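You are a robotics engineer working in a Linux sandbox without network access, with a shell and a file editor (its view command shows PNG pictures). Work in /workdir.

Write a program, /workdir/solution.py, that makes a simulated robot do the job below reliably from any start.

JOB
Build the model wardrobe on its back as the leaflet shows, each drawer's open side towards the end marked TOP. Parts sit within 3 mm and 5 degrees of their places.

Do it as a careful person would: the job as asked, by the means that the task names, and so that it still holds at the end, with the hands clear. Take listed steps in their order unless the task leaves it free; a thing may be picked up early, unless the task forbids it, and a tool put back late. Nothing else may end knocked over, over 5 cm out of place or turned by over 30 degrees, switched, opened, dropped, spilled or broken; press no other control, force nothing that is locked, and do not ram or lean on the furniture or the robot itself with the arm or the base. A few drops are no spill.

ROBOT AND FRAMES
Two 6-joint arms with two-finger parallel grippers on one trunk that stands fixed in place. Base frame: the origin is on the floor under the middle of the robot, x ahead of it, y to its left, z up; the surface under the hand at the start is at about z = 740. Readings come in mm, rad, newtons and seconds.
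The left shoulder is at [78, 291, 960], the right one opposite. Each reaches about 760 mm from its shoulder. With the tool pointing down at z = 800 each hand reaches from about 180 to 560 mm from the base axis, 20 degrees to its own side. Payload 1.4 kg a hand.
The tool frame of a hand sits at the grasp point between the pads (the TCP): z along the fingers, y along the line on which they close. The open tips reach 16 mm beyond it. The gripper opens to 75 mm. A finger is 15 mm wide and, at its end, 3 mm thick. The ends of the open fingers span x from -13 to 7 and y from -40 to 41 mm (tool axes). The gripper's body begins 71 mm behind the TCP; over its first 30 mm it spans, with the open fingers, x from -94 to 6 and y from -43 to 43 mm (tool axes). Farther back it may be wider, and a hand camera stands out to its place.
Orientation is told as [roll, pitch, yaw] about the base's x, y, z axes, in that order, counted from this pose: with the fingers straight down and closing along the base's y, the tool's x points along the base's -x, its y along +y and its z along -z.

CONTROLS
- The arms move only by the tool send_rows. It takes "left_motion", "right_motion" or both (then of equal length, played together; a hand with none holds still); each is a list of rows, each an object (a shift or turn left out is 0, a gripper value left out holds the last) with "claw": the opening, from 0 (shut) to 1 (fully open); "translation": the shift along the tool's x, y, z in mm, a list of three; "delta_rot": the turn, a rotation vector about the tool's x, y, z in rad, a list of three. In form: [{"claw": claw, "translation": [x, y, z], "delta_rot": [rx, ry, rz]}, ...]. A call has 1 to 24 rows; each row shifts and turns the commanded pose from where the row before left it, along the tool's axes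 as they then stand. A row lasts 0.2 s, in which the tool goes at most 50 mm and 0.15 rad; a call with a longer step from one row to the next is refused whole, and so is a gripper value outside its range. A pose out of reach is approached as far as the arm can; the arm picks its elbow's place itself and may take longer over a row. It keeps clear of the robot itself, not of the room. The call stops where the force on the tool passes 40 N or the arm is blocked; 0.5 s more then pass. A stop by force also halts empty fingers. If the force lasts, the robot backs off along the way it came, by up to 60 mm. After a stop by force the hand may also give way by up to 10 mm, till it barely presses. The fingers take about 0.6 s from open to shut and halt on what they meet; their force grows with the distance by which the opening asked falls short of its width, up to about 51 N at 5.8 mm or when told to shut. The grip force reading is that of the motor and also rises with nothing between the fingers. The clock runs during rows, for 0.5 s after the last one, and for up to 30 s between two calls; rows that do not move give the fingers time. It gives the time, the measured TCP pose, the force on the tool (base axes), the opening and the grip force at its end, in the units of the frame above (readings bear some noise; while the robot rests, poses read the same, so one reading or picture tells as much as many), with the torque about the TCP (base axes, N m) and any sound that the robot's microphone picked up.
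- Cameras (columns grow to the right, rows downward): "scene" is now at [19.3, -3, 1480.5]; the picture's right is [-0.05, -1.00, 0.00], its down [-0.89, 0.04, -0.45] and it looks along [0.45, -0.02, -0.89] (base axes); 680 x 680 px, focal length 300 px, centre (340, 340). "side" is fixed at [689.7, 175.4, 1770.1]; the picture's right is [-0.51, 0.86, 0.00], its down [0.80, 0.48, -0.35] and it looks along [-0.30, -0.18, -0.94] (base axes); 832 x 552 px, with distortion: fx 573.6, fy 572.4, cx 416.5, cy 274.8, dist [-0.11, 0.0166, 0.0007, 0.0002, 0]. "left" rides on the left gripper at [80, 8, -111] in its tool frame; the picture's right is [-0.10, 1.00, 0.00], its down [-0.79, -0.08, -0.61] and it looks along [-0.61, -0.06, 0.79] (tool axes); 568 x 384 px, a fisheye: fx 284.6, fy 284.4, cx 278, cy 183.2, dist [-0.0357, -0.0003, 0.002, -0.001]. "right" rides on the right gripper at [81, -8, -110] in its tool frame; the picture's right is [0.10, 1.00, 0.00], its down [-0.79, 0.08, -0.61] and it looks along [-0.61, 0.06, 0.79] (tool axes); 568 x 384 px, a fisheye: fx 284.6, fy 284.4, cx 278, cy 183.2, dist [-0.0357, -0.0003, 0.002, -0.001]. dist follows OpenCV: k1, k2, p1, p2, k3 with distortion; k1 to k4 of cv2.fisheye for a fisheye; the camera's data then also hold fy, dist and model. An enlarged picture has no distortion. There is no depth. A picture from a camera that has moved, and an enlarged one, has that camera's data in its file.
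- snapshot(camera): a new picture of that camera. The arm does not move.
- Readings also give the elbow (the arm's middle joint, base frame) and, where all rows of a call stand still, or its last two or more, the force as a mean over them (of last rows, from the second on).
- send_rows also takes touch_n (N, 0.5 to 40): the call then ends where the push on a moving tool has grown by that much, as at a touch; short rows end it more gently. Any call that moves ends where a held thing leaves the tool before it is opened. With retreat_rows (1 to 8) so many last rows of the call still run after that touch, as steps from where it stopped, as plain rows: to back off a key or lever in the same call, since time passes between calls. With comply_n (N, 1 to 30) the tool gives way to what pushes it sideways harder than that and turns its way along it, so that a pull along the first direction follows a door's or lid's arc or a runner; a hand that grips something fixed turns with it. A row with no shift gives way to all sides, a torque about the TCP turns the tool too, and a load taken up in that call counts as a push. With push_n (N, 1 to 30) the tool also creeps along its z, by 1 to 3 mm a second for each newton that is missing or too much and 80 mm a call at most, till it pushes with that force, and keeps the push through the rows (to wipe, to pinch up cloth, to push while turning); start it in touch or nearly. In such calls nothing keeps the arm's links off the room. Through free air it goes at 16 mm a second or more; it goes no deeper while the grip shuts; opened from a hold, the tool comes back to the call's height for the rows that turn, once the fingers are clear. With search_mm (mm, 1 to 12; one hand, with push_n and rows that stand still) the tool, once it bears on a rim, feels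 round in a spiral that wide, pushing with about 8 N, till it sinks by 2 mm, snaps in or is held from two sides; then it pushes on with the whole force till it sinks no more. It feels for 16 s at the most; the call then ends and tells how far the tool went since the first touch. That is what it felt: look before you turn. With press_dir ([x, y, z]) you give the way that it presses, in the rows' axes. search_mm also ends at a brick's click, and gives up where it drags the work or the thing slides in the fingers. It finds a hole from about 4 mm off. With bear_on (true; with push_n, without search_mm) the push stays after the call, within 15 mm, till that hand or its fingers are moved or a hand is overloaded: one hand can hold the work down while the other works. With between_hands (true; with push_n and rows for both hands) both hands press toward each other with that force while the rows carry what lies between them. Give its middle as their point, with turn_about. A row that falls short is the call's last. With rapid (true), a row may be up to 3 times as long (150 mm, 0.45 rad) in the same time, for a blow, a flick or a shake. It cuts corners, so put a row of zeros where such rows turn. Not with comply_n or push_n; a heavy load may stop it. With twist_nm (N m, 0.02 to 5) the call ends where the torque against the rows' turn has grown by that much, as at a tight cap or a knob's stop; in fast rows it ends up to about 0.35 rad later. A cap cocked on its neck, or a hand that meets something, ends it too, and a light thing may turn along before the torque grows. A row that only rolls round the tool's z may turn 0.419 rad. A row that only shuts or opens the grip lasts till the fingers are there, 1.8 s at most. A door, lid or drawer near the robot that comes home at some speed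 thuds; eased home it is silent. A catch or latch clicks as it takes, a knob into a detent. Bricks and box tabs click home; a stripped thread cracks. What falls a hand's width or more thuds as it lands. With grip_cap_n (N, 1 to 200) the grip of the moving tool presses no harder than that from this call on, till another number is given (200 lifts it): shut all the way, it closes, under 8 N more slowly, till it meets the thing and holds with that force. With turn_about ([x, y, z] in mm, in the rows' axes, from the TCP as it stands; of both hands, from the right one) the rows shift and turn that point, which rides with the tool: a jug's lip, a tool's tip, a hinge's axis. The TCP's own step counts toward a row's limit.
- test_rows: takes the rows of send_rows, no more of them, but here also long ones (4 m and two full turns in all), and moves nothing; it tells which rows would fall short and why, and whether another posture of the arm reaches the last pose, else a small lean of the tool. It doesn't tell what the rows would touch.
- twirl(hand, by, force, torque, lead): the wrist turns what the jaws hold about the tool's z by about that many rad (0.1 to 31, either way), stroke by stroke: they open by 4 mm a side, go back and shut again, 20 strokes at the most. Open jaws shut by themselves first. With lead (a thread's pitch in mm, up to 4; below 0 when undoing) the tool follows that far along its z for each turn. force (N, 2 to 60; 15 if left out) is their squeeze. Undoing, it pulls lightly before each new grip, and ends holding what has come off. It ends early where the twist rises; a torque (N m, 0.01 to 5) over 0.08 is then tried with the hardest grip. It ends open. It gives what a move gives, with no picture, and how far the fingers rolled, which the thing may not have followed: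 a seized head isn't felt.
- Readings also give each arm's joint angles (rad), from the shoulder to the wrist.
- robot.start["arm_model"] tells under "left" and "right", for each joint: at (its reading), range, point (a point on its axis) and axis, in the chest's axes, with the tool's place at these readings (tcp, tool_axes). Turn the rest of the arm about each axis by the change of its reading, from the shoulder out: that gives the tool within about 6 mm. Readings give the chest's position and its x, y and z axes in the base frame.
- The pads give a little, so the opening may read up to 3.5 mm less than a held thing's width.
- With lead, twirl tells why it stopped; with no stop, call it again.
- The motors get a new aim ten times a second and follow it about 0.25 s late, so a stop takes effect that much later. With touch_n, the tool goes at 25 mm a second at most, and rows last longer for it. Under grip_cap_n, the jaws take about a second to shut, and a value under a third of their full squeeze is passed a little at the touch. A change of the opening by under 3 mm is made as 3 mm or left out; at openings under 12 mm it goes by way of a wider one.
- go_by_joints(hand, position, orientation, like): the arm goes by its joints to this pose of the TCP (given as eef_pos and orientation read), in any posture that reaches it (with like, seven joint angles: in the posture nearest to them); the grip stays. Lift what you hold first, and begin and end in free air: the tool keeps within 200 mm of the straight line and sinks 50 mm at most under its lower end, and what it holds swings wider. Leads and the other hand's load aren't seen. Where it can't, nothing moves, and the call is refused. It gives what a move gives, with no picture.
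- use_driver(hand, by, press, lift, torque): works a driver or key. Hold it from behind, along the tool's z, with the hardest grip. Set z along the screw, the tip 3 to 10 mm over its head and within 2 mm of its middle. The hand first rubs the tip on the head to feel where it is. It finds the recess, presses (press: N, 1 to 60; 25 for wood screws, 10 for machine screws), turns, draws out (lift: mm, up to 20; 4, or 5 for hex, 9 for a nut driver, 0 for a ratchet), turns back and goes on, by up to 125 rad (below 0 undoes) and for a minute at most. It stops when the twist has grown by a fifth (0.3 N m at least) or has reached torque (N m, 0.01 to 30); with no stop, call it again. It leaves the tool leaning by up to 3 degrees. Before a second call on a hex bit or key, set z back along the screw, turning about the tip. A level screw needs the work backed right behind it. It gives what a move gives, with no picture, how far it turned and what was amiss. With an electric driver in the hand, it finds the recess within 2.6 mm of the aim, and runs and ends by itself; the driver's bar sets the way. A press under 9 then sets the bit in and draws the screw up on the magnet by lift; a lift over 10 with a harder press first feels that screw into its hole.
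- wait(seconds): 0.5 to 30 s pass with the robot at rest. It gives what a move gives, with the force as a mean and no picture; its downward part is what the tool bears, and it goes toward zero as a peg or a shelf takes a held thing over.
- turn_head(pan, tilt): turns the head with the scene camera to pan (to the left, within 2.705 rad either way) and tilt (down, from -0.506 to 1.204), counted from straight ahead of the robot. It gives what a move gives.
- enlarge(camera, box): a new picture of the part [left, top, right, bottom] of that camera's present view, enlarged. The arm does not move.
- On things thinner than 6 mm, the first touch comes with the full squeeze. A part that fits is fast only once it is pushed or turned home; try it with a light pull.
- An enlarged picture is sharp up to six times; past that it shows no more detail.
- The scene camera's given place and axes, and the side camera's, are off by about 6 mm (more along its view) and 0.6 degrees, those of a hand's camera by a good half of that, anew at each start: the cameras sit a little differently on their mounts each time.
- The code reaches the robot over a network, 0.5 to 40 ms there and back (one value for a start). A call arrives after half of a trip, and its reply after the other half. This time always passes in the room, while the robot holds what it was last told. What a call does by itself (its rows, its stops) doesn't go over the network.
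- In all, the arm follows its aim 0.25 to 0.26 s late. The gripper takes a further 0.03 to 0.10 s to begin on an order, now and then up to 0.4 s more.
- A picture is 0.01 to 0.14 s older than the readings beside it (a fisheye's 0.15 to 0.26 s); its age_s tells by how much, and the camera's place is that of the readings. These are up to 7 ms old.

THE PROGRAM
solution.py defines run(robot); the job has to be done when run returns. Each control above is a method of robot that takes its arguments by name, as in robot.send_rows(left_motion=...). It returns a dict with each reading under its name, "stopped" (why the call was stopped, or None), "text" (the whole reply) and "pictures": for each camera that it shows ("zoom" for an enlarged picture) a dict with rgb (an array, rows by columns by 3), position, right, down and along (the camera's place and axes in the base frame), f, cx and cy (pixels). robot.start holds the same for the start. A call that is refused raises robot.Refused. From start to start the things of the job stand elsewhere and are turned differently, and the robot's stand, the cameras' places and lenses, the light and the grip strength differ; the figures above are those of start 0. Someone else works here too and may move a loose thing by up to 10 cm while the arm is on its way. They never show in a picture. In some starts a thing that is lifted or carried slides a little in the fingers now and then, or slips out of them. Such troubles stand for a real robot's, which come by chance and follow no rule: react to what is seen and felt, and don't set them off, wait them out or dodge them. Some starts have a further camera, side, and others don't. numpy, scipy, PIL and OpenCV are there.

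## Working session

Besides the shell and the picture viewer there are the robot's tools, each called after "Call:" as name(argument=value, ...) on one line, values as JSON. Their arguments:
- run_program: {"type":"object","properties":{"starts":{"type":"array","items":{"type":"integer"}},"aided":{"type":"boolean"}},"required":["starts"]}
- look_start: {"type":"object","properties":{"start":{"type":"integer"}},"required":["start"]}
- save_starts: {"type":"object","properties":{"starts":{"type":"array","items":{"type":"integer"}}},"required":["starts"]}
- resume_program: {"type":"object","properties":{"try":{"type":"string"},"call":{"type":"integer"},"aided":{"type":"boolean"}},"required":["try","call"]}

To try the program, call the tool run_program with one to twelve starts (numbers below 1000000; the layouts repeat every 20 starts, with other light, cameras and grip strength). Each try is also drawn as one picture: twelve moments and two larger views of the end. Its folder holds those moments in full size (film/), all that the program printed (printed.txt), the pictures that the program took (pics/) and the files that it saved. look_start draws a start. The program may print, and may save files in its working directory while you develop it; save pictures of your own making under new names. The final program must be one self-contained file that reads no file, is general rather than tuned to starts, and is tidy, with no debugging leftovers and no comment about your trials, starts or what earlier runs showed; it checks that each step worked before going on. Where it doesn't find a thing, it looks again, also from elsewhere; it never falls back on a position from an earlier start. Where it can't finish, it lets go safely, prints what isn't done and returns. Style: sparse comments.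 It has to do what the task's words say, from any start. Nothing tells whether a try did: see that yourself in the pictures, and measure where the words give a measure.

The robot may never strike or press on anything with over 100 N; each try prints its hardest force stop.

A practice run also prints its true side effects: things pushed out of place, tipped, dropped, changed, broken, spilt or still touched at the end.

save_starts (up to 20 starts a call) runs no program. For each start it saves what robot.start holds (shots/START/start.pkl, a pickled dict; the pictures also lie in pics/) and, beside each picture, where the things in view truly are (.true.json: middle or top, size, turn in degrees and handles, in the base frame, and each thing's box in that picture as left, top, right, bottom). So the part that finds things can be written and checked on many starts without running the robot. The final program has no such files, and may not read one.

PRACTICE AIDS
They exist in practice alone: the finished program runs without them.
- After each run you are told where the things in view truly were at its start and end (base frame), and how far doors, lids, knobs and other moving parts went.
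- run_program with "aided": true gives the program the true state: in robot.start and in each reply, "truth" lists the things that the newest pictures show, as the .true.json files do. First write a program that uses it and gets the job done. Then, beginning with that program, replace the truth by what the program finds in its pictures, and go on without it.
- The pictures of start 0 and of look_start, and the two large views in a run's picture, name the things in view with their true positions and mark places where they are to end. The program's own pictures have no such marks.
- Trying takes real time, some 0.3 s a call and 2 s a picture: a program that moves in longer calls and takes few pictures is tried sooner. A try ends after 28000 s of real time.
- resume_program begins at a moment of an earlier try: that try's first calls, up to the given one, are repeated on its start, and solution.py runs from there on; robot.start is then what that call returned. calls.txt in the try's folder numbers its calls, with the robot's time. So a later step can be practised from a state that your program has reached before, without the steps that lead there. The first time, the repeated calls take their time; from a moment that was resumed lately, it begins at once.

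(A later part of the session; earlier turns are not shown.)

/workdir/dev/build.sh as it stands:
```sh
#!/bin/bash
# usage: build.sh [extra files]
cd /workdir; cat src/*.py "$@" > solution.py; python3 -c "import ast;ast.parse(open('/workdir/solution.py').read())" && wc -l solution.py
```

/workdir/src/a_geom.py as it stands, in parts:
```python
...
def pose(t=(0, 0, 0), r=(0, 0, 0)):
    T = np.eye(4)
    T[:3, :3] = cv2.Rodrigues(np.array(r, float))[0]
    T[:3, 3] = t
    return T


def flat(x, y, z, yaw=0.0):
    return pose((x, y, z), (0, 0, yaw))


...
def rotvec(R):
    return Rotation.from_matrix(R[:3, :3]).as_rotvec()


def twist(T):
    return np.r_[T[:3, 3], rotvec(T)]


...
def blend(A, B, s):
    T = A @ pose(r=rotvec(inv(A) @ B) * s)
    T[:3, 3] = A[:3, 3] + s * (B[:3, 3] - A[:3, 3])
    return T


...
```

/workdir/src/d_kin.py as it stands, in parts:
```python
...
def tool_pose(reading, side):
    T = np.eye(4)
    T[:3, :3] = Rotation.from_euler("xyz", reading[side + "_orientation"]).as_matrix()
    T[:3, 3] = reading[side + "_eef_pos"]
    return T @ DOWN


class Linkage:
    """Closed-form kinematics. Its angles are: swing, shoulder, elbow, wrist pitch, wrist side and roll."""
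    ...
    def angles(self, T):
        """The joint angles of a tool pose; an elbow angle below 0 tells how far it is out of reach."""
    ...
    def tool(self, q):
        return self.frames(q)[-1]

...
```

```bash
cd /workdir && cat > dev/exp1.py <<'EOF'

import pickle
class A0:
    def __init__(s,robot,h):
        s.robot=robot;s.h=h;s.r=robot.start;s.cmd=tool_pose(s.r,h);s.K=Linkage(s.r,h)
    def rows(s,Ts,**kw):
        rows=[]
        for T in Ts:
            d=twist(inv(s.cmd)@T); rows.append({'translation':d[:3].tolist(),'delta_rot':d[3:].tolist()}); s.cmd=T
        for i in range(0,len(rows),24): s.r=s.robot.send_rows(**{s.h+'_motion':rows[i:i+24]},**kw)
        return s.r
    def go(s,T,extra=0):
        n=int(max(np.linalg.norm(T[:3,3]-s.cmd[:3,3])/30,np.linalg.norm(rotvec(inv(s.cmd)@T))/0.1))+1
        return s.rows([blend(s.cmd,T,(i+1)/n) for i in range(n)]+[T]*extra)
def run(robot):
    rng=np.random.default_rng(1)
    L=A0(robot,'left'); L.go(flat(330,40,860)@pose(r=(0,-4*DEG,0))@DOWN,2)
    q0=L.K.angles(L.cmd); log=[]
    def rec(tag,pic=True):
        p=robot.enlarge(camera='left',box=[150,10,400,240])['pictures']['zoom'] if pic else None
        log.append((tag,L.cmd.copy(),{k:v for k,v in L.r.items() if k!='pictures'},p))
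    rec('start')
    amp=np.array([.008,.016,.016,.012,.016,.016]); per=np.array([22,34,28,18,26,20])
    for i in range(50):
        tri=2/np.pi*np.arcsin(np.sin(2*np.pi*(i+1)/per))
        L.rows([L.K.tool(q0+amp*tri)]); rec('tri')
    d=np.array([.003,.009,.009,.004,.007,.006])
    for i in range(12):
        L.rows([L.K.tool(q0+rng.choice([-1,1],6)*d*2)]*2); rec('off',False)
        L.rows([L.K.tool(q0+d*a*(-1)**k) for k,a in enumerate([2.2,2.2,2.0,1.8,1.6,1.4,1.2,1.0,0.6,0])]); rec('dither')
    for i in range(6):
        L.rows([L.cmd]); rec('still',i%2)
    L.r=robot.wait(seconds=10); rec('wait')
    pickle.dump(log,open('log.pkl','wb'))
EOF
dev/build.sh dev/exp1.py
```

```text
569 solution.py
```

Call:
run_program(starts=[0,21])

```text
start 0: the program ran to its end; ended at 97 s after 149 calls; force stops 0; side effects: none; picture: runs/008_start0/film.png
truly, at the start (base frame, mm): grooved back panel middle [381.0, -9.0, 747.0], turned -90.0 degrees; hanging bay side middle [413.0, 145.0, 782.0], turned -90.0 degrees; drawer bay side middle [413.0, -225.0, 782.0], turned -90.0 degrees; model floor board middle [413.0, 185.0, 782.0], turned -90.0 degrees; model roof board middle [413.0, 225.0, 782.0], turned -90.0 degrees; model divider middle [413.0, -185.0, 782.0], turned -90.0 degrees; model clothes rail middle [415.0, 414.0, 762.0], turned -90.0 degrees; long model shelf middle [337.0, 265.0, 774.0], turned -90.0 degrees; long model shelf middle [489.0, 265.0, 774.0], turned -90.0 degrees; short model shelf middle [340.0, -265.0, 774.0], turned -90.0 degrees; short model shelf middle [486.0, -265.0, 774.0], turned -90.0 degrees; short model shelf middle [340.0, -305.0, 774.0], turned -90.0 degrees; short model shelf middle [486.0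, -305.0, 774.0], turned -90.0 degrees; model drawer insert middle [367.0, -440.0, 776.0], turned 172.0 degrees; model drawer insert middle [606.0, -302.0, 776.0], turned -42.0 degrees; model drawer insert middle [533.0, -402.0, 776.0], turned 132.0 degrees
truly, at the end (base frame, mm): grooved back panel middle [381.0, -9.0, 747.0], turned -90.0 degrees; hanging bay side middle [413.0, 145.0, 782.0], turned -90.0 degrees; drawer bay side middle [413.0, -225.0, 782.0], turned -90.0 degrees; model floor board middle [413.0, 185.0, 782.0], turned -90.0 degrees; model roof board middle [413.0, 225.0, 782.0], turned -90.0 degrees; model divider middle [413.0, -185.0, 782.0], turned -90.0 degrees; model clothes rail middle [415.0, 414.0, 762.0], turned -90.0 degrees; long model shelf middle [337.0, 265.0, 774.0], turned -90.0 degrees; long model shelf middle [489.0, 265.0, 774.0], turned -90.0 degrees; short model shelf middle [340.0, -265.0, 774.0], turned -90.0 degrees; short model shelf middle [486.0, -265.0, 774.0], turned -90.0 degrees; short model shelf middle [340.0, -305.0, 774.0], turned -90.0 degrees; short model shelf middle [486.0, -305.0, 774.0], turned -90.0 degrees; model drawer insert middle [367.0, -440.0, 776.0], turned 172.0 degrees; model drawer insert middle [606.0, -302.0, 776.0], turned -42.0 degrees; model drawer insert middle [533.0, -402.0, 776.0], turned 132.0 degrees

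start 21: the program ran to its end; ended at 96 s after 149 calls; force stops 0; side effects: none; picture: runs/008_start21/film.png
truly, at the start (base frame, mm): grooved back panel middle [439.0, -18.0, 747.0], turned -93.0 degrees; hanging bay side middle [463.0, 145.0, 782.0], turned -90.0 degrees; drawer bay side middle [463.0, -225.0, 782.0], turned -90.0 degrees; model floor board middle [463.0, 185.0, 782.0], turned -90.0 degrees; model roof board middle [463.0, 225.0, 782.0], turned -90.0 degrees; model divider middle [463.0, -185.0, 782.0], turned -90.0 degrees; model clothes rail middle [465.0, 414.0, 762.0], turned -90.0 degrees; long model shelf middle [387.0, 265.0, 774.0], turned -90.0 degrees; long model shelf middle [539.0, 265.0, 774.0], turned -90.0 degrees; short model shelf middle [390.0, -265.0, 774.0], turned -90.0 degrees; short model shelf middle [536.0, -265.0, 774.0], turned -90.0 degrees; short model shelf middle [390.0, -305.0, 774.0], turned -90.0 degrees; short model shelf middle [536.0, -305.0, 774.0], turned -90.0 degrees; model drawer insert middle [328.0, -390.0, 776.0], turned -14.0 degrees; model drawer insert middle [297.0, -496.0, 776.0], turned -133.0 degrees; model drawer insert middle [621.0, -510.0, 776.0], turned 111.0 degrees
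truly, at the end (base frame, mm): grooved back panel middle [439.0, -18.0, 747.0], turned -93.0 degrees; hanging bay side middle [463.0, 145.0, 782.0], turned -90.0 degrees; drawer bay side middle [463.0, -225.0, 782.0], turned -90.0 degrees; model floor board middle [463.0, 185.0, 782.0], turned -90.0 degrees; model roof board middle [463.0, 225.0, 782.0], turned -90.0 degrees; model divider middle [463.0, -185.0, 782.0], turned -90.0 degrees; model clothes rail middle [465.0, 414.0, 762.0], turned -90.0 degrees; long model shelf middle [387.0, 265.0, 774.0], turned -90.0 degrees; long model shelf middle [539.0, 265.0, 774.0], turned -90.0 degrees; short model shelf middle [390.0, -265.0, 774.0], turned -90.0 degrees; short model shelf middle [536.0, -265.0, 774.0], turned -90.0 degrees; short model shelf middle [390.0, -305.0, 774.0], turned -90.0 degrees; short model shelf middle [536.0, -305.0, 774.0], turned -90.0 degrees; model drawer insert middle [328.0, -390.0, 776.0], turned -14.0 degrees; model drawer insert middle [297.0, -496.0, 776.0], turned -133.0 degrees; model drawer insert middle [621.0, -510.0, 776.0], turned 111.0 degrees
```

```bash
cd /workdir; ls -lt --time-style=full-iso runs/*/log.pkl
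```

```text
-rw-r--r-- 1 agent agent 65040910 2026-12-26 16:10:48.941112959 +0000 runs/008_start0/log.pkl
-rw-r--r-- 1 agent agent 65040661 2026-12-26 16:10:48.181112994 +0000 runs/008_start21/log.pkl
```

```bash
cd /workdir && ls -la . src dev runs && cat src/a_geom.py src/b_vision.py
```

```text
.:
total 60
drwxr-xr-x  8 agent agent  4096 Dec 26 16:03 .
drwxr-xr-x 22 root  root   4096 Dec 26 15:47 ..
drwxr-xr-x  2 agent agent  4096 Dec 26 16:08 dev
drwxr-xr-x  2 agent agent  4096 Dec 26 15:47 pics
drwxr-xr-x 10 agent agent  4096 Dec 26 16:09 runs
drwxr-xr-x 22 agent agent  4096 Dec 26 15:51 shots
-rw-r--r--  1 agent agent 24751 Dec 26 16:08 solution.py
drwxr-xr-x  2 agent agent  4096 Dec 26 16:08 src
drwxr-xr-x  3 agent agent  4096 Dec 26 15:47 start0

dev:
total 52
drwxr-xr-x 2 agent agent 4096 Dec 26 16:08 .
drwxr-xr-x 8 agent agent 4096 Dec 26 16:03 ..
-rw-r--r-- 1 agent agent 1683 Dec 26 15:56 base0.py
-rwxr-xr-x 1 agent agent  182 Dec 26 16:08 build.sh
-rw-r--r-- 1 agent agent 1659 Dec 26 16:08 exp1.py
-rw-r--r-- 1 agent agent 1308 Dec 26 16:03 geo1.py
-rw-r--r-- 1 agent agent 2331 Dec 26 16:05 geo2.py
-rw-r--r-- 1 agent agent 1497 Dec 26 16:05 geo3.py
-rw-r--r-- 1 agent agent 2377 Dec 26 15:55 kin0.py
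-rw-r--r-- 1 agent agent 1311 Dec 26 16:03 lib.py
-rw-r--r-- 1 agent agent  462 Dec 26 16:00 mont.py
-rw-r--r-- 1 agent agent 2303 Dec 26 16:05 planes.py
-rw-r--r-- 1 agent agent 1945 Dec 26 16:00 rect.py

runs:
total 40
drwxr-xr-x 10 agent agent 4096 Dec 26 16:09 .
drwxr-xr-x  8 agent agent 4096 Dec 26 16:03 ..
drwxr-xr-x  4 agent agent 4096 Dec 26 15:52 002_start0
drwxr-xr-x  3 agent agent 4096 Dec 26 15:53 003_start9
drwxr-xr-x  4 agent agent 4096 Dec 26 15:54 004_start0
drwxr-xr-x  4 agent agent 4096 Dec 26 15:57 005_start0
drwxr-xr-x  4 agent agent 4096 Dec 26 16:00 006_start0
drwxr-xr-x  4 agent agent 4096 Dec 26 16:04 007_start0
drwxr-xr-x  4 agent agent 4096 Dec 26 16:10 008_start0
drwxr-xr-x  4 agent agent 4096 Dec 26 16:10 008_start21

src:
total 36
drwxr-xr-x 2 agent agent  4096 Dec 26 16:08 .
drwxr-xr-x 8 agent agent  4096 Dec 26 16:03 ..
-rw-r--r-- 1 agent agent  6422 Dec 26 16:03 a_geom.py
-rw-r--r-- 1 agent agent 10168 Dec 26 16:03 b_vision.py
-rw-r--r-- 1 agent agent  3111 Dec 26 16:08 c_model.py
-rw-r--r-- 1 agent agent  3391 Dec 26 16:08 d_kin.py
import itertools

import cv2
import numpy as np
from scipy import ndimage
from scipy.spatial import cKDTree
from scipy.spatial.transform import Rotation

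DEG = np.pi / 180
UP = np.array([0.0, 0.0, 1.0])


# ---------------------------------------------------------------- poses

def pose(t=(0, 0, 0), r=(0, 0, 0)):
    T = np.eye(4)
    T[:3, :3] = cv2.Rodrigues(np.array(r, float))[0]
    T[:3, 3] = t
    return T


def flat(x, y, z, yaw=0.0):
    return pose((x, y, z), (0, 0, yaw))


def inv(T):
    S = np.eye(4)
    S[:3, :3] = T[:3, :3].T
    S[:3, 3] = -T[:3, :3].T @ T[:3, 3]
    return S


def apply(T, P):
    return np.asarray(P, float) @ T[:3, :3].T + T[:3, 3]


def rotvec(R):
    return Rotation.from_matrix(R[:3, :3]).as_rotvec()


def twist(T):
    return np.r_[T[:3, 3], rotvec(T)]


def heading(T):
    return np.arctan2(T[1, 0], T[0, 0])


def wrap(a):
    return (a + np.pi) % (2 * np.pi) - np.pi


def shifted(T, d):
    S = T.copy()
    S[:3, 3] += d
    return S


def blend(A, B, s):
    T = A @ pose(r=rotvec(inv(A) @ B) * s)
    T[:3, 3] = A[:3, 3] + s * (B[:3, 3] - A[:3, 3])
    return T


def sigma(t, r):
    """Six standard deviations from millimetres and degrees."""
    return np.r_[np.broadcast_to(t, 3), np.broadcast_to(r, 3) * DEG].astype(float)


# ---------------------------------------------------------------- shapes

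def box(x0, x1, y0, y1, z0, z1):
    return np.sort([[x0, y0, z0], [x1, y1, z1]], axis=0).astype(float)


def runs_of(flags):
    step = np.diff(np.r_[0, flags.astype(int), 0])
    return zip(np.flatnonzero(step > 0), np.flatnonzero(step < 0))


class Shape:
    """Boxes less holes, with the edges that a camera can see on them."""

    def __init__(self, solids, holes=(), drawn=True):
        self.boxes = np.array(solids)
        self.hull = np.array([self.boxes[:, 0].min(0), self.boxes[:, 1].max(0)])
        self.edges = np.zeros((0, 2, 3))
        self.sharp = np.zeros(0, bool)
        if drawn:
            self.carve(list(solids), list(holes))

    def carve(self, solids, holes):
        corners = np.clip(np.concatenate(solids + holes), *self.hull)
        grid = [np.unique(corners[:, a].round(3)) for a in range(3)]
        mid = np.stack(np.meshgrid(*[(g[1:] + g[:-1]) / 2 for g in grid], indexing="ij"), -1)
        full = np.zeros(mid.shape[:3], bool)
        for k, b in enumerate(solids + holes):
            full[((mid > b[0]) & (mid < b[1])).all(-1)] = k < len(solids)
        edges, sharp = [], []
        for a in range(3):
            b, c = [k for k in range(3) if k != a]
            cells = np.pad(np.moveaxis(full, a, 2), ((1, 1), (1, 1), (0, 0))).astype(int)
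            count = cells[1:, 1:] + cells[1:, :-1] + cells[:-1, 1:] + cells[:-1, :-1]
            for j, k, n in itertools.product(range(len(grid[b])), range(len(grid[c])), (1, 3)):
                for span in runs_of(count[j, k] == n):
                    e = np.zeros((2, 3))
                    e[:, a], e[:, b], e[:, c] = grid[a][list(span)], grid[b][j], grid[c][k]
                    edges.append(e)
                    sharp.append(n == 1)
        self.edges, self.sharp = np.array(edges), np.array(sharp)
        boxes, left = [], full.copy()
        while left.any():
            lo = np.argwhere(left)[0]
            hi = lo + 1
            for a in range(3):
                while hi[a] < full.shape[a] and full[tuple(map(slice, lo, hi + np.eye(3, dtype=int)[a]))].all():
                    hi[a] += 1
            left[tuple(map(slice, lo, hi))] = False
            boxes.append([[grid[a][i[a]] for a in range(3)] for i in (lo, hi)])
        self.boxes = np.array(boxes)

    def outline(self, eye):
        return self.edges, self.sharp


class Rod(Shape):
    """A round bar along x whose lowest line lies at z = 0."""

    def __init__(self, length, radius):
        core = 0.68 * radius
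        super().__init__([box(0.4 - length / 2, length / 2 - 0.4, -core, core, radius - core, radius + core)], drawn=False)
        self.hull = box(-length / 2, length / 2, -radius, radius, 0, 2 * radius)
        self.half, self.radius = length / 2, radius

    def outline(self, eye):
        facing = np.arctan2(eye[2] - self.radius, eye[1])

        def point(x, angle):
            return [x, self.radius * np.cos(facing + angle), self.radius * (1 + np.sin(facing + angle))]

        rim = np.arccos(self.radius / np.hypot(eye[1], eye[2] - self.radius))
        edges = [[point(-self.half, a), point(self.half, a)] for a in (-rim, rim)]
        for x in (-self.half, self.half):
            for a in (0, np.pi) if eye[0] / x > 1 else (0,):
                edges.append([point(x, a - 0.45), point(x, a + 0.45)])
        return np.array(edges), np.ones(len(edges), bool)


class Frame:
    """A pose that hangs on a parent frame; with a shape it is a body."""

    def __init__(self, local, parent=None, shape=None, name=""):
        self.local, self.parent, self.shape, self.name = local, parent, shape, name

    @property
    def world(self):
        return self.local if self.parent is None else self.parent.world @ self.local

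    def chain(self):
        return [self] + (self.parent.chain() if self.parent else [])

    def put(self, world):
        self.local = world if self.parent is None else inv(self.parent.world) @ world

    def hang_on(self, parent):
        world = self.world
        self.parent = parent
        self.put(world)


def crosses(boxes, origin, rays):
    """Which segments from origin along rays pass through which boxes."""
    slope = (1 / np.where(np.abs(rays) < 1e-6, 1e-6, rays)).astype(np.float32)
    near, far = np.float32(0), np.float32(1)
    for a in range(3):
        t0 = np.outer(slope[:, a], np.float32(boxes[:, 0, a] - origin[a]))
        t1 = np.outer(slope[:, a], np.float32(boxes[:, 1, a] - origin[a]))
        near = np.maximum(near, np.minimum(t0, t1))
        far = np.minimum(far, np.maximum(t0, t1))
    return near < far


def hidden(eye, points, bodies):
    rays = points - eye
    rays = rays * (1 - 0.35 / np.linalg.norm(rays, axis=1))[:, None]
    out = np.zeros(len(points), bool)
    for body in bodies:
        back = inv(body.world)
        origin, local = apply(back, eye), rays @ back[:3, :3].T
        near = np.flatnonzero(crosses(body.shape.hull[None], origin, local)[:, 0] & ~out)
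        if len(near):
            out[near] = crosses(body.shape.boxes, origin, local[near]).any(1)
    return out


# ---------------------------------------------------------------- fitting models to pictures

def camera_pose(picture):
    T = np.eye(4)
    T[:3, :3] = Rotation.from_matrix(np.array([picture[k] for k in ("right", "down", "along")]).T).as_matrix()
    T[:3, 3] = picture["position"]
    return T


class View:
    """An undistorted picture and the frame of the camera that took it."""

    def __init__(self, picture, frame):
        self.frame, self.f = frame, picture["f"]
        self.centre = np.array([picture["cx"], picture["cy"]]) - 0.5
        self.rgb = cv2.GaussianBlur(picture["rgb"].astype(np.float32), (0, 0), 0.6)
        self.size = np.array(self.rgb.shape[1::-1])

    def project(self, points):
        P = apply(inv(self.frame.world), points)
        return self.centre + self.f * P[..., :2] / np.maximum(P[..., 2:], 1.0)

    def inside(self, uv, margin=4):
        return ((uv > margin) & (uv < self.size - 1 - margin)).all(-1)

    def colours(self, uv):
        uv = np.asarray(uv, np.float32)
        pairs = uv.reshape(-1, 2)
        pad = np.pad(pairs, ((0, -len(pairs) % 256), (0, 0))).reshape(-1, 256, 2)
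        out = cv2.remap(self.rgb, pad, None, cv2.INTER_LINEAR, borderMode=cv2.BORDER_REPLICATE)
        return out.reshape(-1, 3)[:len(pairs)].reshape(uv.shape[:-1] + (3,))

    def on_plane(self, uv, z):
        T = self.frame.world
        uv = np.asarray(uv, float)
        rays = np.concatenate([(uv - self.centre) / self.f, np.ones(uv.shape[:-1] + (1,))], -1) @ T[:3, :3].T
        return T[:3, 3] + rays * ((z - T[2, 3]) / rays[..., 2:])


class Probes:
    """Points on the visible edges of some bodies, with the picture's contrast across each."""

    def __init__(self, view, wanted, bodies, reach):
        self.view, self.reach = view, int(reach)
        self.scatter(wanted, bodies)
        if len(self.local):
            self.scan()

    def scatter(self, wanted, bodies):
        view, eye = self.view, self.view.frame.world[:3, 3]
        rows = [np.zeros((0, 12))]
        for k, body in enumerate(bodies):
            T = body.world
            edges, sharp = body.shape.outline(apply(inv(T), eye))
            if not len(edges):
                continue
            ends = view.project(apply(T, edges))
            seen = (ends.max(1) > 0).all(1) & (ends.min(1) < view.size).all(1)
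            count = np.clip(np.linalg.norm(ends[:, 1] - ends[:, 0], axis=1) / 4, 1, 300).astype(int) * seen
            edge = np.repeat(np.arange(len(edges)), count)
            index = np.arange(len(edge)) - np.repeat(np.cumsum(count) - count, count)
            along = edges[edge, 1] - edges[edge, 0]
            local = edges[edge, 0] + along * ((index + 0.5) / count[edge])[:, None]
            use = (body in wanted) & sharp[edge] & ((index % 2 == 0) | (count[edge] < 12))
            along = along / np.linalg.norm(along, axis=1)[:, None]
            rows.append(np.c_[local, apply(T, local), along @ T[:3, :3].T, np.full(len(edge), k), edge + 1000 * k, use])
        rows = np.concatenate(rows)
        rows = rows[view.inside(view.project(rows[:, 3:6]))]
        rows = rows[~hidden(eye, rows[:, 3:6], bodies)]
        uv = view.project(rows[:, 3:6])
        tangent = view.project(rows[:, 3:6] + 0.2 * rows[:, 6:9]) - uv
        tangent /= np.linalg.norm(tangent, axis=1)[:, None] + 1e-9
        normal = tangent[:, ::-1] * [-1, 1]
        keep = rows[:, 11] > 0
        pairs = cKDTree(uv).query_pairs(3.8, output_type="ndarray")
        for i, j in (pairs.T, pairs.T[::-1]):
            apart = np.abs(((uv[j] - uv[i]) * normal[i]).sum(1))
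            keep[i[(rows[i, 10] != rows[j, 10]) & (apart > 0.5) & (np.abs((normal[i] * normal[j]).sum(1)) > 0.7)]] = False
        rows, self.uv, self.normal, self.tangent = rows[keep], uv[keep], normal[keep], tangent[keep]
        self.local, self.edge = rows[:, :3], rows[:, 10].astype(int)
        self.members = {bodies[int(k)]: np.flatnonzero(rows[:, 9] == k) for k in np.unique(rows[:, 9])}

    def scan(self):
        steps = np.arange(-self.reach - 2, self.reach + 3)
        line = self.uv[:, None] + steps[:, None] * self.normal[:, None]
        rgb = sum(self.view.colours(line + s * self.tangent[:, None]) for s in (-2.0, -0.7, 0.7, 2.0)) / 4
        slope = np.linalg.norm(rgb[:, 2:] - rgb[:, :-2], axis=2)
        left, mid, right = slope[:, :-2], slope[:, 1:-1], slope[:, 2:]
        contrast = mid / (rgb[:, 2:-2].mean(2) + 40)
        peak = (mid >= left) & (mid > right) & (contrast > 0.03)
        self.offset = steps[2:-2] + np.clip(0.5 * (left - right) / np.minimum(left - 2 * mid + right, -1e-6), -0.5, 0.5)
        self.strength = peak * np.minimum((contrast - 0.02) / 0.1, 1.0)
        _, group, size = np.unique(self.edge, return_inverse=True, return_counts=True)
        self.crowd = size[group]

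    def linearise(self, frames):
        """How far each probe now lies across its edge from where it was scanned, and the slopes of that."""
        points = np.zeros_like(self.local)
        for body, rows in self.members.items():
            points[rows] = apply(body.world, self.local[rows])
        T = self.view.frame.world
        P = apply(inv(T), points)
        moved = ((self.view.project(points) - self.uv) * self.normal).sum(1)
        pull = np.c_[self.normal, -(self.normal * P[:, :2]).sum(1) / P[:, 2]] * (self.view.f / P[:, 2:]) @ T[:3, :3].T
        J = np.zeros((len(points), 6 * len(frames)))
        for k, frame in enumerate(frames):
            sign = np.full(len(points), -float(frame in self.view.frame.chain()))
            for body, rows in self.members.items():
                sign[rows] += frame in body.chain()
            if sign.any():
                W = frame.world
                g = pull @ W[:3, :3] * sign[:, None]
                J[:, 6 * k:6 * k + 6] = np.c_[g, np.cross(apply(inv(W), points), g)]
        return moved, J

    def match(self, moved, width):
        miss = self.offset - moved[:, None]
        worth = self.strength * np.exp(-0.5 * (miss / width) ** 2)
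        best = worth.argmax(1)
        rows = np.arange(len(best))
        return miss[rows, best], worth[rows, best]


def nudge(frames, step):
    for k, frame in enumerate(frames):
        frame.local = frame.local @ pose(step[6 * k:6 * k + 3], step[6 * k + 3:6 * k + 6])


def search(views, wanted, bodies, spread, rng, reach=None):
    """Move the frames of spread, within about twice their deviations, to where the edges agree best."""
    frames, scale = list(spread), np.concatenate(list(spread.values()))
    slopes, tables = [], []
    reach = reach or 40
    for view in views:
        probes = Probes(view, wanted, bodies, reach)
        if len(probes.local):
            J = probes.linearise(frames)[1] * scale
            rows = np.flatnonzero(np.abs(J).max(1) > 0)
            rows = rng.permutation(rows)[:400]
            slopes.append(J[rows])
            tables.append(probes.strength[rows] / np.sqrt(1 + probes.crowd[rows, None] / 12))
    if sum(map(len, slopes)) < 8:
        return
    J, table = np.float32(np.concatenate(slopes)), np.float32(np.concatenate(tables))
    total = table.max(1).sum() + 1e-6
    table = np.pad(table, ((0, 0), (1, 1)))
    base = np.arange(len(table)) * table.shape[1]
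    distance = np.abs(np.arange(table.shape[1])[:, None] - np.arange(table.shape[1]))
    swing = np.sqrt((J ** 2).sum(1).mean())
    values, axes = np.linalg.eigh(J.T @ J / len(J))
    crowd = np.r_[np.zeros((1, len(scale))), rng.normal(size=(2500, len(scale)))]
    for width in np.geomspace(np.clip(swing / 2.5, 1.5, 7), 1.0, 7):
        soft = np.zeros_like(table)
        for shift in range(-int(2.5 * width), int(2.5 * width) + 1):
            soft = np.maximum(soft, ndimage.shift(table, (0, shift), order=0) * np.exp(-0.5 * (shift / width) ** 2))
        soft[:, [0, -1]] = 0
        cells = np.clip(np.float32(crowd) @ J.T + (reach + 1.5), 0, table.shape[1] - 1).astype(int)
        score = soft.ravel()[cells + base].sum(1) / total - 0.002 * (crowd ** 2).sum(1)
        best = crowd[np.argsort(-score)[:60]]
        jump = axes * np.minimum(0.6, 0.7 * width / np.sqrt(np.maximum(values, 1e-9) * np.sum(values > width ** 2 / 4) + 1e-9))
        crowd = np.r_[best, np.repeat(best, 16, 0) + rng.normal(size=(960, len(scale))) @ jump.T]
    nudge(frames, best[0] * scale)


class Fit:
    """Least squares on the edges, each frame of spread tied to its prior pose."""

    def __init__(self, views, wanted, bodies, spread, prior=None, widths=((3.0, 2.0, 1.4), (1.2, 0.8, 0.7))):
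        self.frames = frames = list(spread)
        prior = {f: f.local.copy() for f in frames} | (prior or {})
        tie = 1 / np.concatenate(list(spread.values())) ** 2
        for stage in widths:
            self.probes = [p for p in (Probes(v, wanted, bodies, 3 * stage[0] + 2) for v in views) if len(p.local)]
            for width in np.repeat(stage, 2):
                H = np.diag(tie)
                g = -tie * np.concatenate([twist(inv(prior[f]) @ f.local) for f in frames])
                for probes in self.probes:
                    moved, J = probes.linearise(frames)
                    miss, worth = probes.match(moved, width)
                    weight = worth / (0.3 ** 2 + probes.crowd * 0.15 ** 2)
                    H += J.T @ (J * weight[:, None])
                    g += J.T @ (weight * miss)
                nudge(frames, np.linalg.solve(H, g))
        self.cov = np.linalg.inv(H)
        self.tally = {}
        for probes in self.probes:
            miss, worth = probes.match(probes.linearise([])[0], 1.0)
            for body, rows in probes.members.items():
                self.tally[probes.view, body] = np.array([((np.abs(miss[rows]) < 1) & (worth[rows] > 0.1)).sum(), len(rows)])

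    def support(self, body=None, view=None):
        """The share of probes that found their edge, and how many did."""
        found, tried = sum((n for (v, b), n in self.tally.items() if body in (None, b) and view in (None, v)), np.zeros(2))
        return found / max(tried, 1), found

    def deviation(self, frame):
        k = 6 * self.frames.index(frame)
        return np.sqrt(np.diag(self.cov)[k:k + 6])
```

```bash
cd /workdir && cat src/c_model.py src/d_kin.py dev/exp1.py dev/lib.py dev/build.sh
```

```text
# ---------------------------------------------------------------- the kit

TABLE = 740.0
BED, DECK, RIM, SHELF_HEIGHT = 8.0, 14.5, 75.9, 52.6
THICK, THIN, PLAY, SLOT = 8.85, 5.7, 1.05, 3.0
SIDE_Y, END_X, DIVIDER_Y = 107.63, 114.68, -22.0
LONG_X, SHORT_X, RAIL_X, RAIL_Z = (-70.1, 75.1), (-69.05, -25.05, 19.05, 65.1), 43.1, 44.0


def slotted(length, slots):
    holes = [box(x - (w + PLAY) / 2, x + (w + PLAY) / 2, s * (THICK / 2 - SLOT), s * THICK, z - BED, RIM)
             for x, w, s, z in slots]
    return Shape([box(-length / 2, length / 2, -THICK / 2, THICK / 2, 0, RIM - BED)], holes)


def shelf(length):
    return Shape([box(-length / 2, length / 2, -THIN / 2, THIN / 2, 0, SHELF_HEIGHT)])


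def hanging_slots(side):
    return [(x, THIN, side, DECK) for x in LONG_X] + [(RAIL_X, 8.0, side, RAIL_Z)]


def drawer_slots(side):
    return [(x, THIN, side, DECK) for x in SHORT_X]


def end_slots(side):
    return [(x, THICK, side, 0) for x in (-END_X, END_X)]


def rack(gaps):
    solids = [box(-108, 108, -77, 77, 0, 7.5)] + [box(s * 51.4, s * 94.9, -77, 77, 7.5, 21.1) for s in (-1, 1)]
    return Shape(solids, [box(-200, 200, y - w / 2 - 0.6, y + w / 2 + 0.6, 7.5, 99) for y, w in gaps])


GROOVE = 5.05
SHAPES = {
    "back": Shape([box(-132, 132, -119, 119, 0, DECK)],
                  [box(-125.8, 125.8, y - GROOVE, y + GROOVE, BED, 99) for y in (-SIDE_Y, SIDE_Y)]
                  + [box(x - GROOVE, x + GROOVE, -SIDE_Y, SIDE_Y, BED, 99) for x in (-END_X, END_X)]
                  + [box(-END_X, END_X, DIVIDER_Y - GROOVE, DIVIDER_Y + GROOVE, BED, 99)]),
    "hanging side": slotted(250, end_slots(-1) + hanging_slots(-1)),
    "drawer side": slotted(250, end_slots(1) + drawer_slots(1)),
    "floor": slotted(211.5, [(DIVIDER_Y, THICK, -1, 0)]),
    "roof": slotted(211.5, [(DIVIDER_Y, THICK, 1, 0)]),
    "divider": slotted(225.4, hanging_slots(1) + drawer_slots(-1)),
    "rail": Rod(125.6, 4.0),
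    "long shelf": shelf(125.6),
    "short shelf": shelf(81.5),
    "drawer": Shape([box(-37.55, 37.55, -18.25, 18.25, 0, 58.2), box(-15.9, 15.9, -3.75, 3.75, 58.2, 72.2)],
                    [box(-33.8, 33.8, -15.0, 99, 3, 52.6)]),
    "door": Shape([box(-109.65, 109.65, -29.9, 29.9, 0, 3.8), box(-26, 26, -21.2, -13.7, 3.8, 17.8)]),
    "left rack": rack([(-60, THICK), (-20, THICK), (20, THICK), (60, THIN)]),
    "right rack": rack([(60, THICK), (20, THICK), (-20, THIN), (-60, THIN)]),
    "stand": Shape([box(-45, 45, -12, 12, 0, 5.4)] + [box(s * 33.2, s * 43, -12, 12, 5.4, 23.7) for s in (-1, 1)],
                   [box(-99, 99, -5, 5, 18, 99)]),
}

# Slices of a finger: from z, to z, farthest x, thickness.
FINGER = [(16, 6, -15, 4.5), (6, -4, -23, 6.5), (-4, -14, -32, 9), (-14, -24, -43, 12.5),
          (-24, -36, -56, 17), (-36, -48, -80, 22), (-48, -64, -95, 25)]


def gripper(gap, margin=0.0):
    solids = [box(x, 7, s * gap / 2, s * (gap / 2 + t), z0, z1) for z0, z1, x, t in FINGER for s in (-1, 1)]
    solids += [box(-95, 7, -50, 50, -85, -58), box(-74, -14, -30, 30, -200, -85)]
    return Shape([b + [[-margin], [margin]] for b in solids], drawn=False)


# ---------------------------------------------------------------- arms

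DOWN = np.diag([-1.0, 1.0, -1.0, 1.0])
JOINTS = [0, 1, 3, 4, 5, 6]


def tool_pose(reading, side):
    T = np.eye(4)
    T[:3, :3] = Rotation.from_euler("xyz", reading[side + "_orientation"]).as_matrix()
    T[:3, 3] = reading[side + "_eef_pos"]
    return T @ DOWN


class Linkage:
    """Closed-form kinematics. Its angles are: swing, shoulder, elbow, wrist pitch, wrist side and roll."""

    def __init__(self, start, side):
        model = start["arm_model"][side]
        point = np.array(model["point"])[JOINTS] + start["chest position"]
        axis = np.array(model["axis"])[JOINTS]
        tool = np.eye(4)
        tool[:3, :3] = Rotation.from_matrix(np.array(model["tool_axes"]).T).as_matrix()
        tool[:3, 3] = np.array(model["tcp"]) + start["chest position"]
        wrist = point[5] + axis[5] * ((point[4] - point[5]) @ axis[5])
        self.base = np.r_[point[0, :2], point[1, 2]]
        self.step = np.linalg.norm(point[1] - self.base)
        self.upper, self.fore, self.drop = np.linalg.norm(np.diff([*point[1:4], wrist], axis=0), axis=1)
        self.wrist = apply(inv(tool), wrist)
        at = self.angles(tool)
        sign = np.sign(np.sum(self.jacobian(at)[3:].T * axis, axis=1))
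        span = np.array(model["range"])[JOINTS] - np.array(model["at"])[JOINTS, None]
        self.limits = np.sort(at[:, None] + sign[:, None] * span, axis=1)
        self.limits[2, 0] = 0.0

    def angles(self, T):
        """The joint angles of a tool pose; an elbow angle below 0 tells how far it is out of reach."""
        w = T[:3, :3] @ self.wrist + T[:3, 3] - self.base
        swing = np.arctan2(w[1], w[0])
        c, s = np.cos(swing), np.sin(swing)
        M = np.array([[c, s, 0], [-s, c, 0], [0, 0, 1]]) @ T[:3, :3] @ DOWN[:3, :3]
        pitch, side, roll = np.arctan2(M[0, 2], M[2, 2]), -np.arcsin(M[1, 2]), np.arctan2(M[1, 0], M[1, 1])
        r = np.hypot(w[0], w[1]) - self.step + self.drop * np.sin(pitch)
        h = w[2] + self.drop * np.cos(pitch)
        bend = (r * r + h * h - self.upper ** 2 - self.fore ** 2) / (2 * self.upper * self.fore)
        elbow = np.arccos(max(bend, -1)) if bend < 1 else 1 - bend
        shoulder = -np.arctan2(h, r) - np.arctan2(self.fore * np.sin(elbow), self.upper + self.fore * np.cos(elbow))
        return np.array([swing, shoulder, elbow, pitch - shoulder - elbow, side, roll])

    def frames(self, q):
        out = [flat(*self.base, q[0])]
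        for reach, turn in (((self.step, 0, 0), (0, q[1], 0)), ((self.upper, 0, 0), (0, q[2], 0)),
                            ((self.fore, 0, 0), (0, q[3], 0)), ((0, 0, -self.drop), (q[4], 0, 0)),
                            ((0, 0, 0), (0, 0, q[5]))):
            out.append(out[-1] @ pose(reach, turn))
        return out + [out[-1] @ DOWN @ pose(-self.wrist)]

    def tool(self, q):
        return self.frames(q)[-1]

    def jacobian(self, q):
        *joints, tool = self.frames(q)
        axes = np.array([F[:3, k] for F, k in zip(joints, (2, 1, 1, 1, 0, 2))])
        return np.r_[np.cross(axes, [tool[:3, 3] - F[:3, 3] for F in joints]).T, axes.T]

    def room(self, T):
        """How many radians the tightest joint has left at a pose."""
        q = self.angles(T)
        left = np.minimum(q - self.limits[:, 0], self.limits[:, 1] - q)
        left[2] -= 0.3
        return left.min()

import pickle
class A0:
    def __init__(s,robot,h):
        s.robot=robot;s.h=h;s.r=robot.start;s.cmd=tool_pose(s.r,h);s.K=Linkage(s.r,h)
    def rows(s,Ts,**kw):
        rows=[]
        for T in Ts:
            d=twist(inv(s.cmd)@T); rows.append({'translation':d[:3].tolist(),'delta_rot':d[3:].tolist()}); s.cmd=T
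        for i in range(0,len(rows),24): s.r=s.robot.send_rows(**{s.h+'_motion':rows[i:i+24]},**kw)
        return s.r
    def go(s,T,extra=0):
        n=int(max(np.linalg.norm(T[:3,3]-s.cmd[:3,3])/30,np.linalg.norm(rotvec(inv(s.cmd)@T))/0.1))+1
        return s.rows([blend(s.cmd,T,(i+1)/n) for i in range(n)]+[T]*extra)
def run(robot):
    rng=np.random.default_rng(1)
    L=A0(robot,'left'); L.go(flat(330,40,860)@pose(r=(0,-4*DEG,0))@DOWN,2)
    q0=L.K.angles(L.cmd); log=[]
    def rec(tag,pic=True):
        p=robot.enlarge(camera='left',box=[150,10,400,240])['pictures']['zoom'] if pic else None
        log.append((tag,L.cmd.copy(),{k:v for k,v in L.r.items() if k!='pictures'},p))
    rec('start')
    amp=np.array([.008,.016,.016,.012,.016,.016]); per=np.array([22,34,28,18,26,20])
    for i in range(50):
        tri=2/np.pi*np.arcsin(np.sin(2*np.pi*(i+1)/per))
        L.rows([L.K.tool(q0+amp*tri)]); rec('tri')
    d=np.array([.003,.009,.009,.004,.007,.006])
    for i in range(12):
        L.rows([L.K.tool(q0+rng.choice([-1,1],6)*d*2)]*2); rec('off',False)
        L.rows([L.K.tool(q0+d*a*(-1)**k) for k,a in enumerate([2.2,2.2,2.0,1.8,1.6,1.4,1.2,1.0,0.6,0])]); rec('dither')
    for i in range(6):
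        L.rows([L.cmd]); rec('still',i%2)
    L.r=robot.wait(seconds=10); rec('wait')
    pickle.dump(log,open('log.pkl','wb'))
import json,glob,sys,pickle,time
import numpy as np,cv2
np.set_printoptions(suppress=True,precision=2,linewidth=200)
for _f in sorted(glob.glob('/workdir/src/*.py')): exec(compile(open(_f).read(),_f,'exec'))
def loadpic(f):
    c=json.load(open(f.replace('.png','.json'))); c['rgb']=cv2.imread(f)[:,:,::-1].copy()
    for k in('position','right','down','along'): c[k]=np.array(c[k])
    return c
def overlay(view,wanted,bodies,scale=1):
    im=cv2.resize(np.clip(view.rgb,0,255).astype(np.uint8)[:,:,::-1],None,fx=scale,fy=scale,interpolation=cv2.INTER_CUBIC).copy()
    p=Probes(view,wanted,bodies,4)
    if len(p.local):
        miss,worth=p.match(np.zeros(len(p.local)),1.0)
        for uv,m,w in zip(p.uv,miss,worth):
            c=(0,255,0) if abs(m)<1 and w>0.1 else (0,0,255)
            cv2.circle(im,tuple(np.round(((uv+0.5)*scale-0.5)*16).astype(int)),16,c,-1,cv2.LINE_AA,4)
    return im
def montage(ims,cols,path,size=None):
    size=size or max(max(i.shape[:2]) for i in ims); rows=-(-len(ims)//cols)
    W=np.zeros((rows*size,cols*size,3),np.uint8)
    for i,im in enumerate(ims):
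        k=size/max(im.shape[:2]); im=cv2.resize(im,None,fx=k,fy=k,interpolation=cv2.INTER_AREA)
        W[(i//cols)*size:(i//cols)*size+im.shape[0],(i%cols)*size:(i%cols)*size+im.shape[1]]=im
    cv2.imwrite(path,W)
#!/bin/bash
# usage: build.sh [extra files]
cd /workdir; cat src/*.py "$@" > solution.py; python3 -c "import ast;ast.parse(open('/workdir/solution.py').read())" && wc -l solution.py
```

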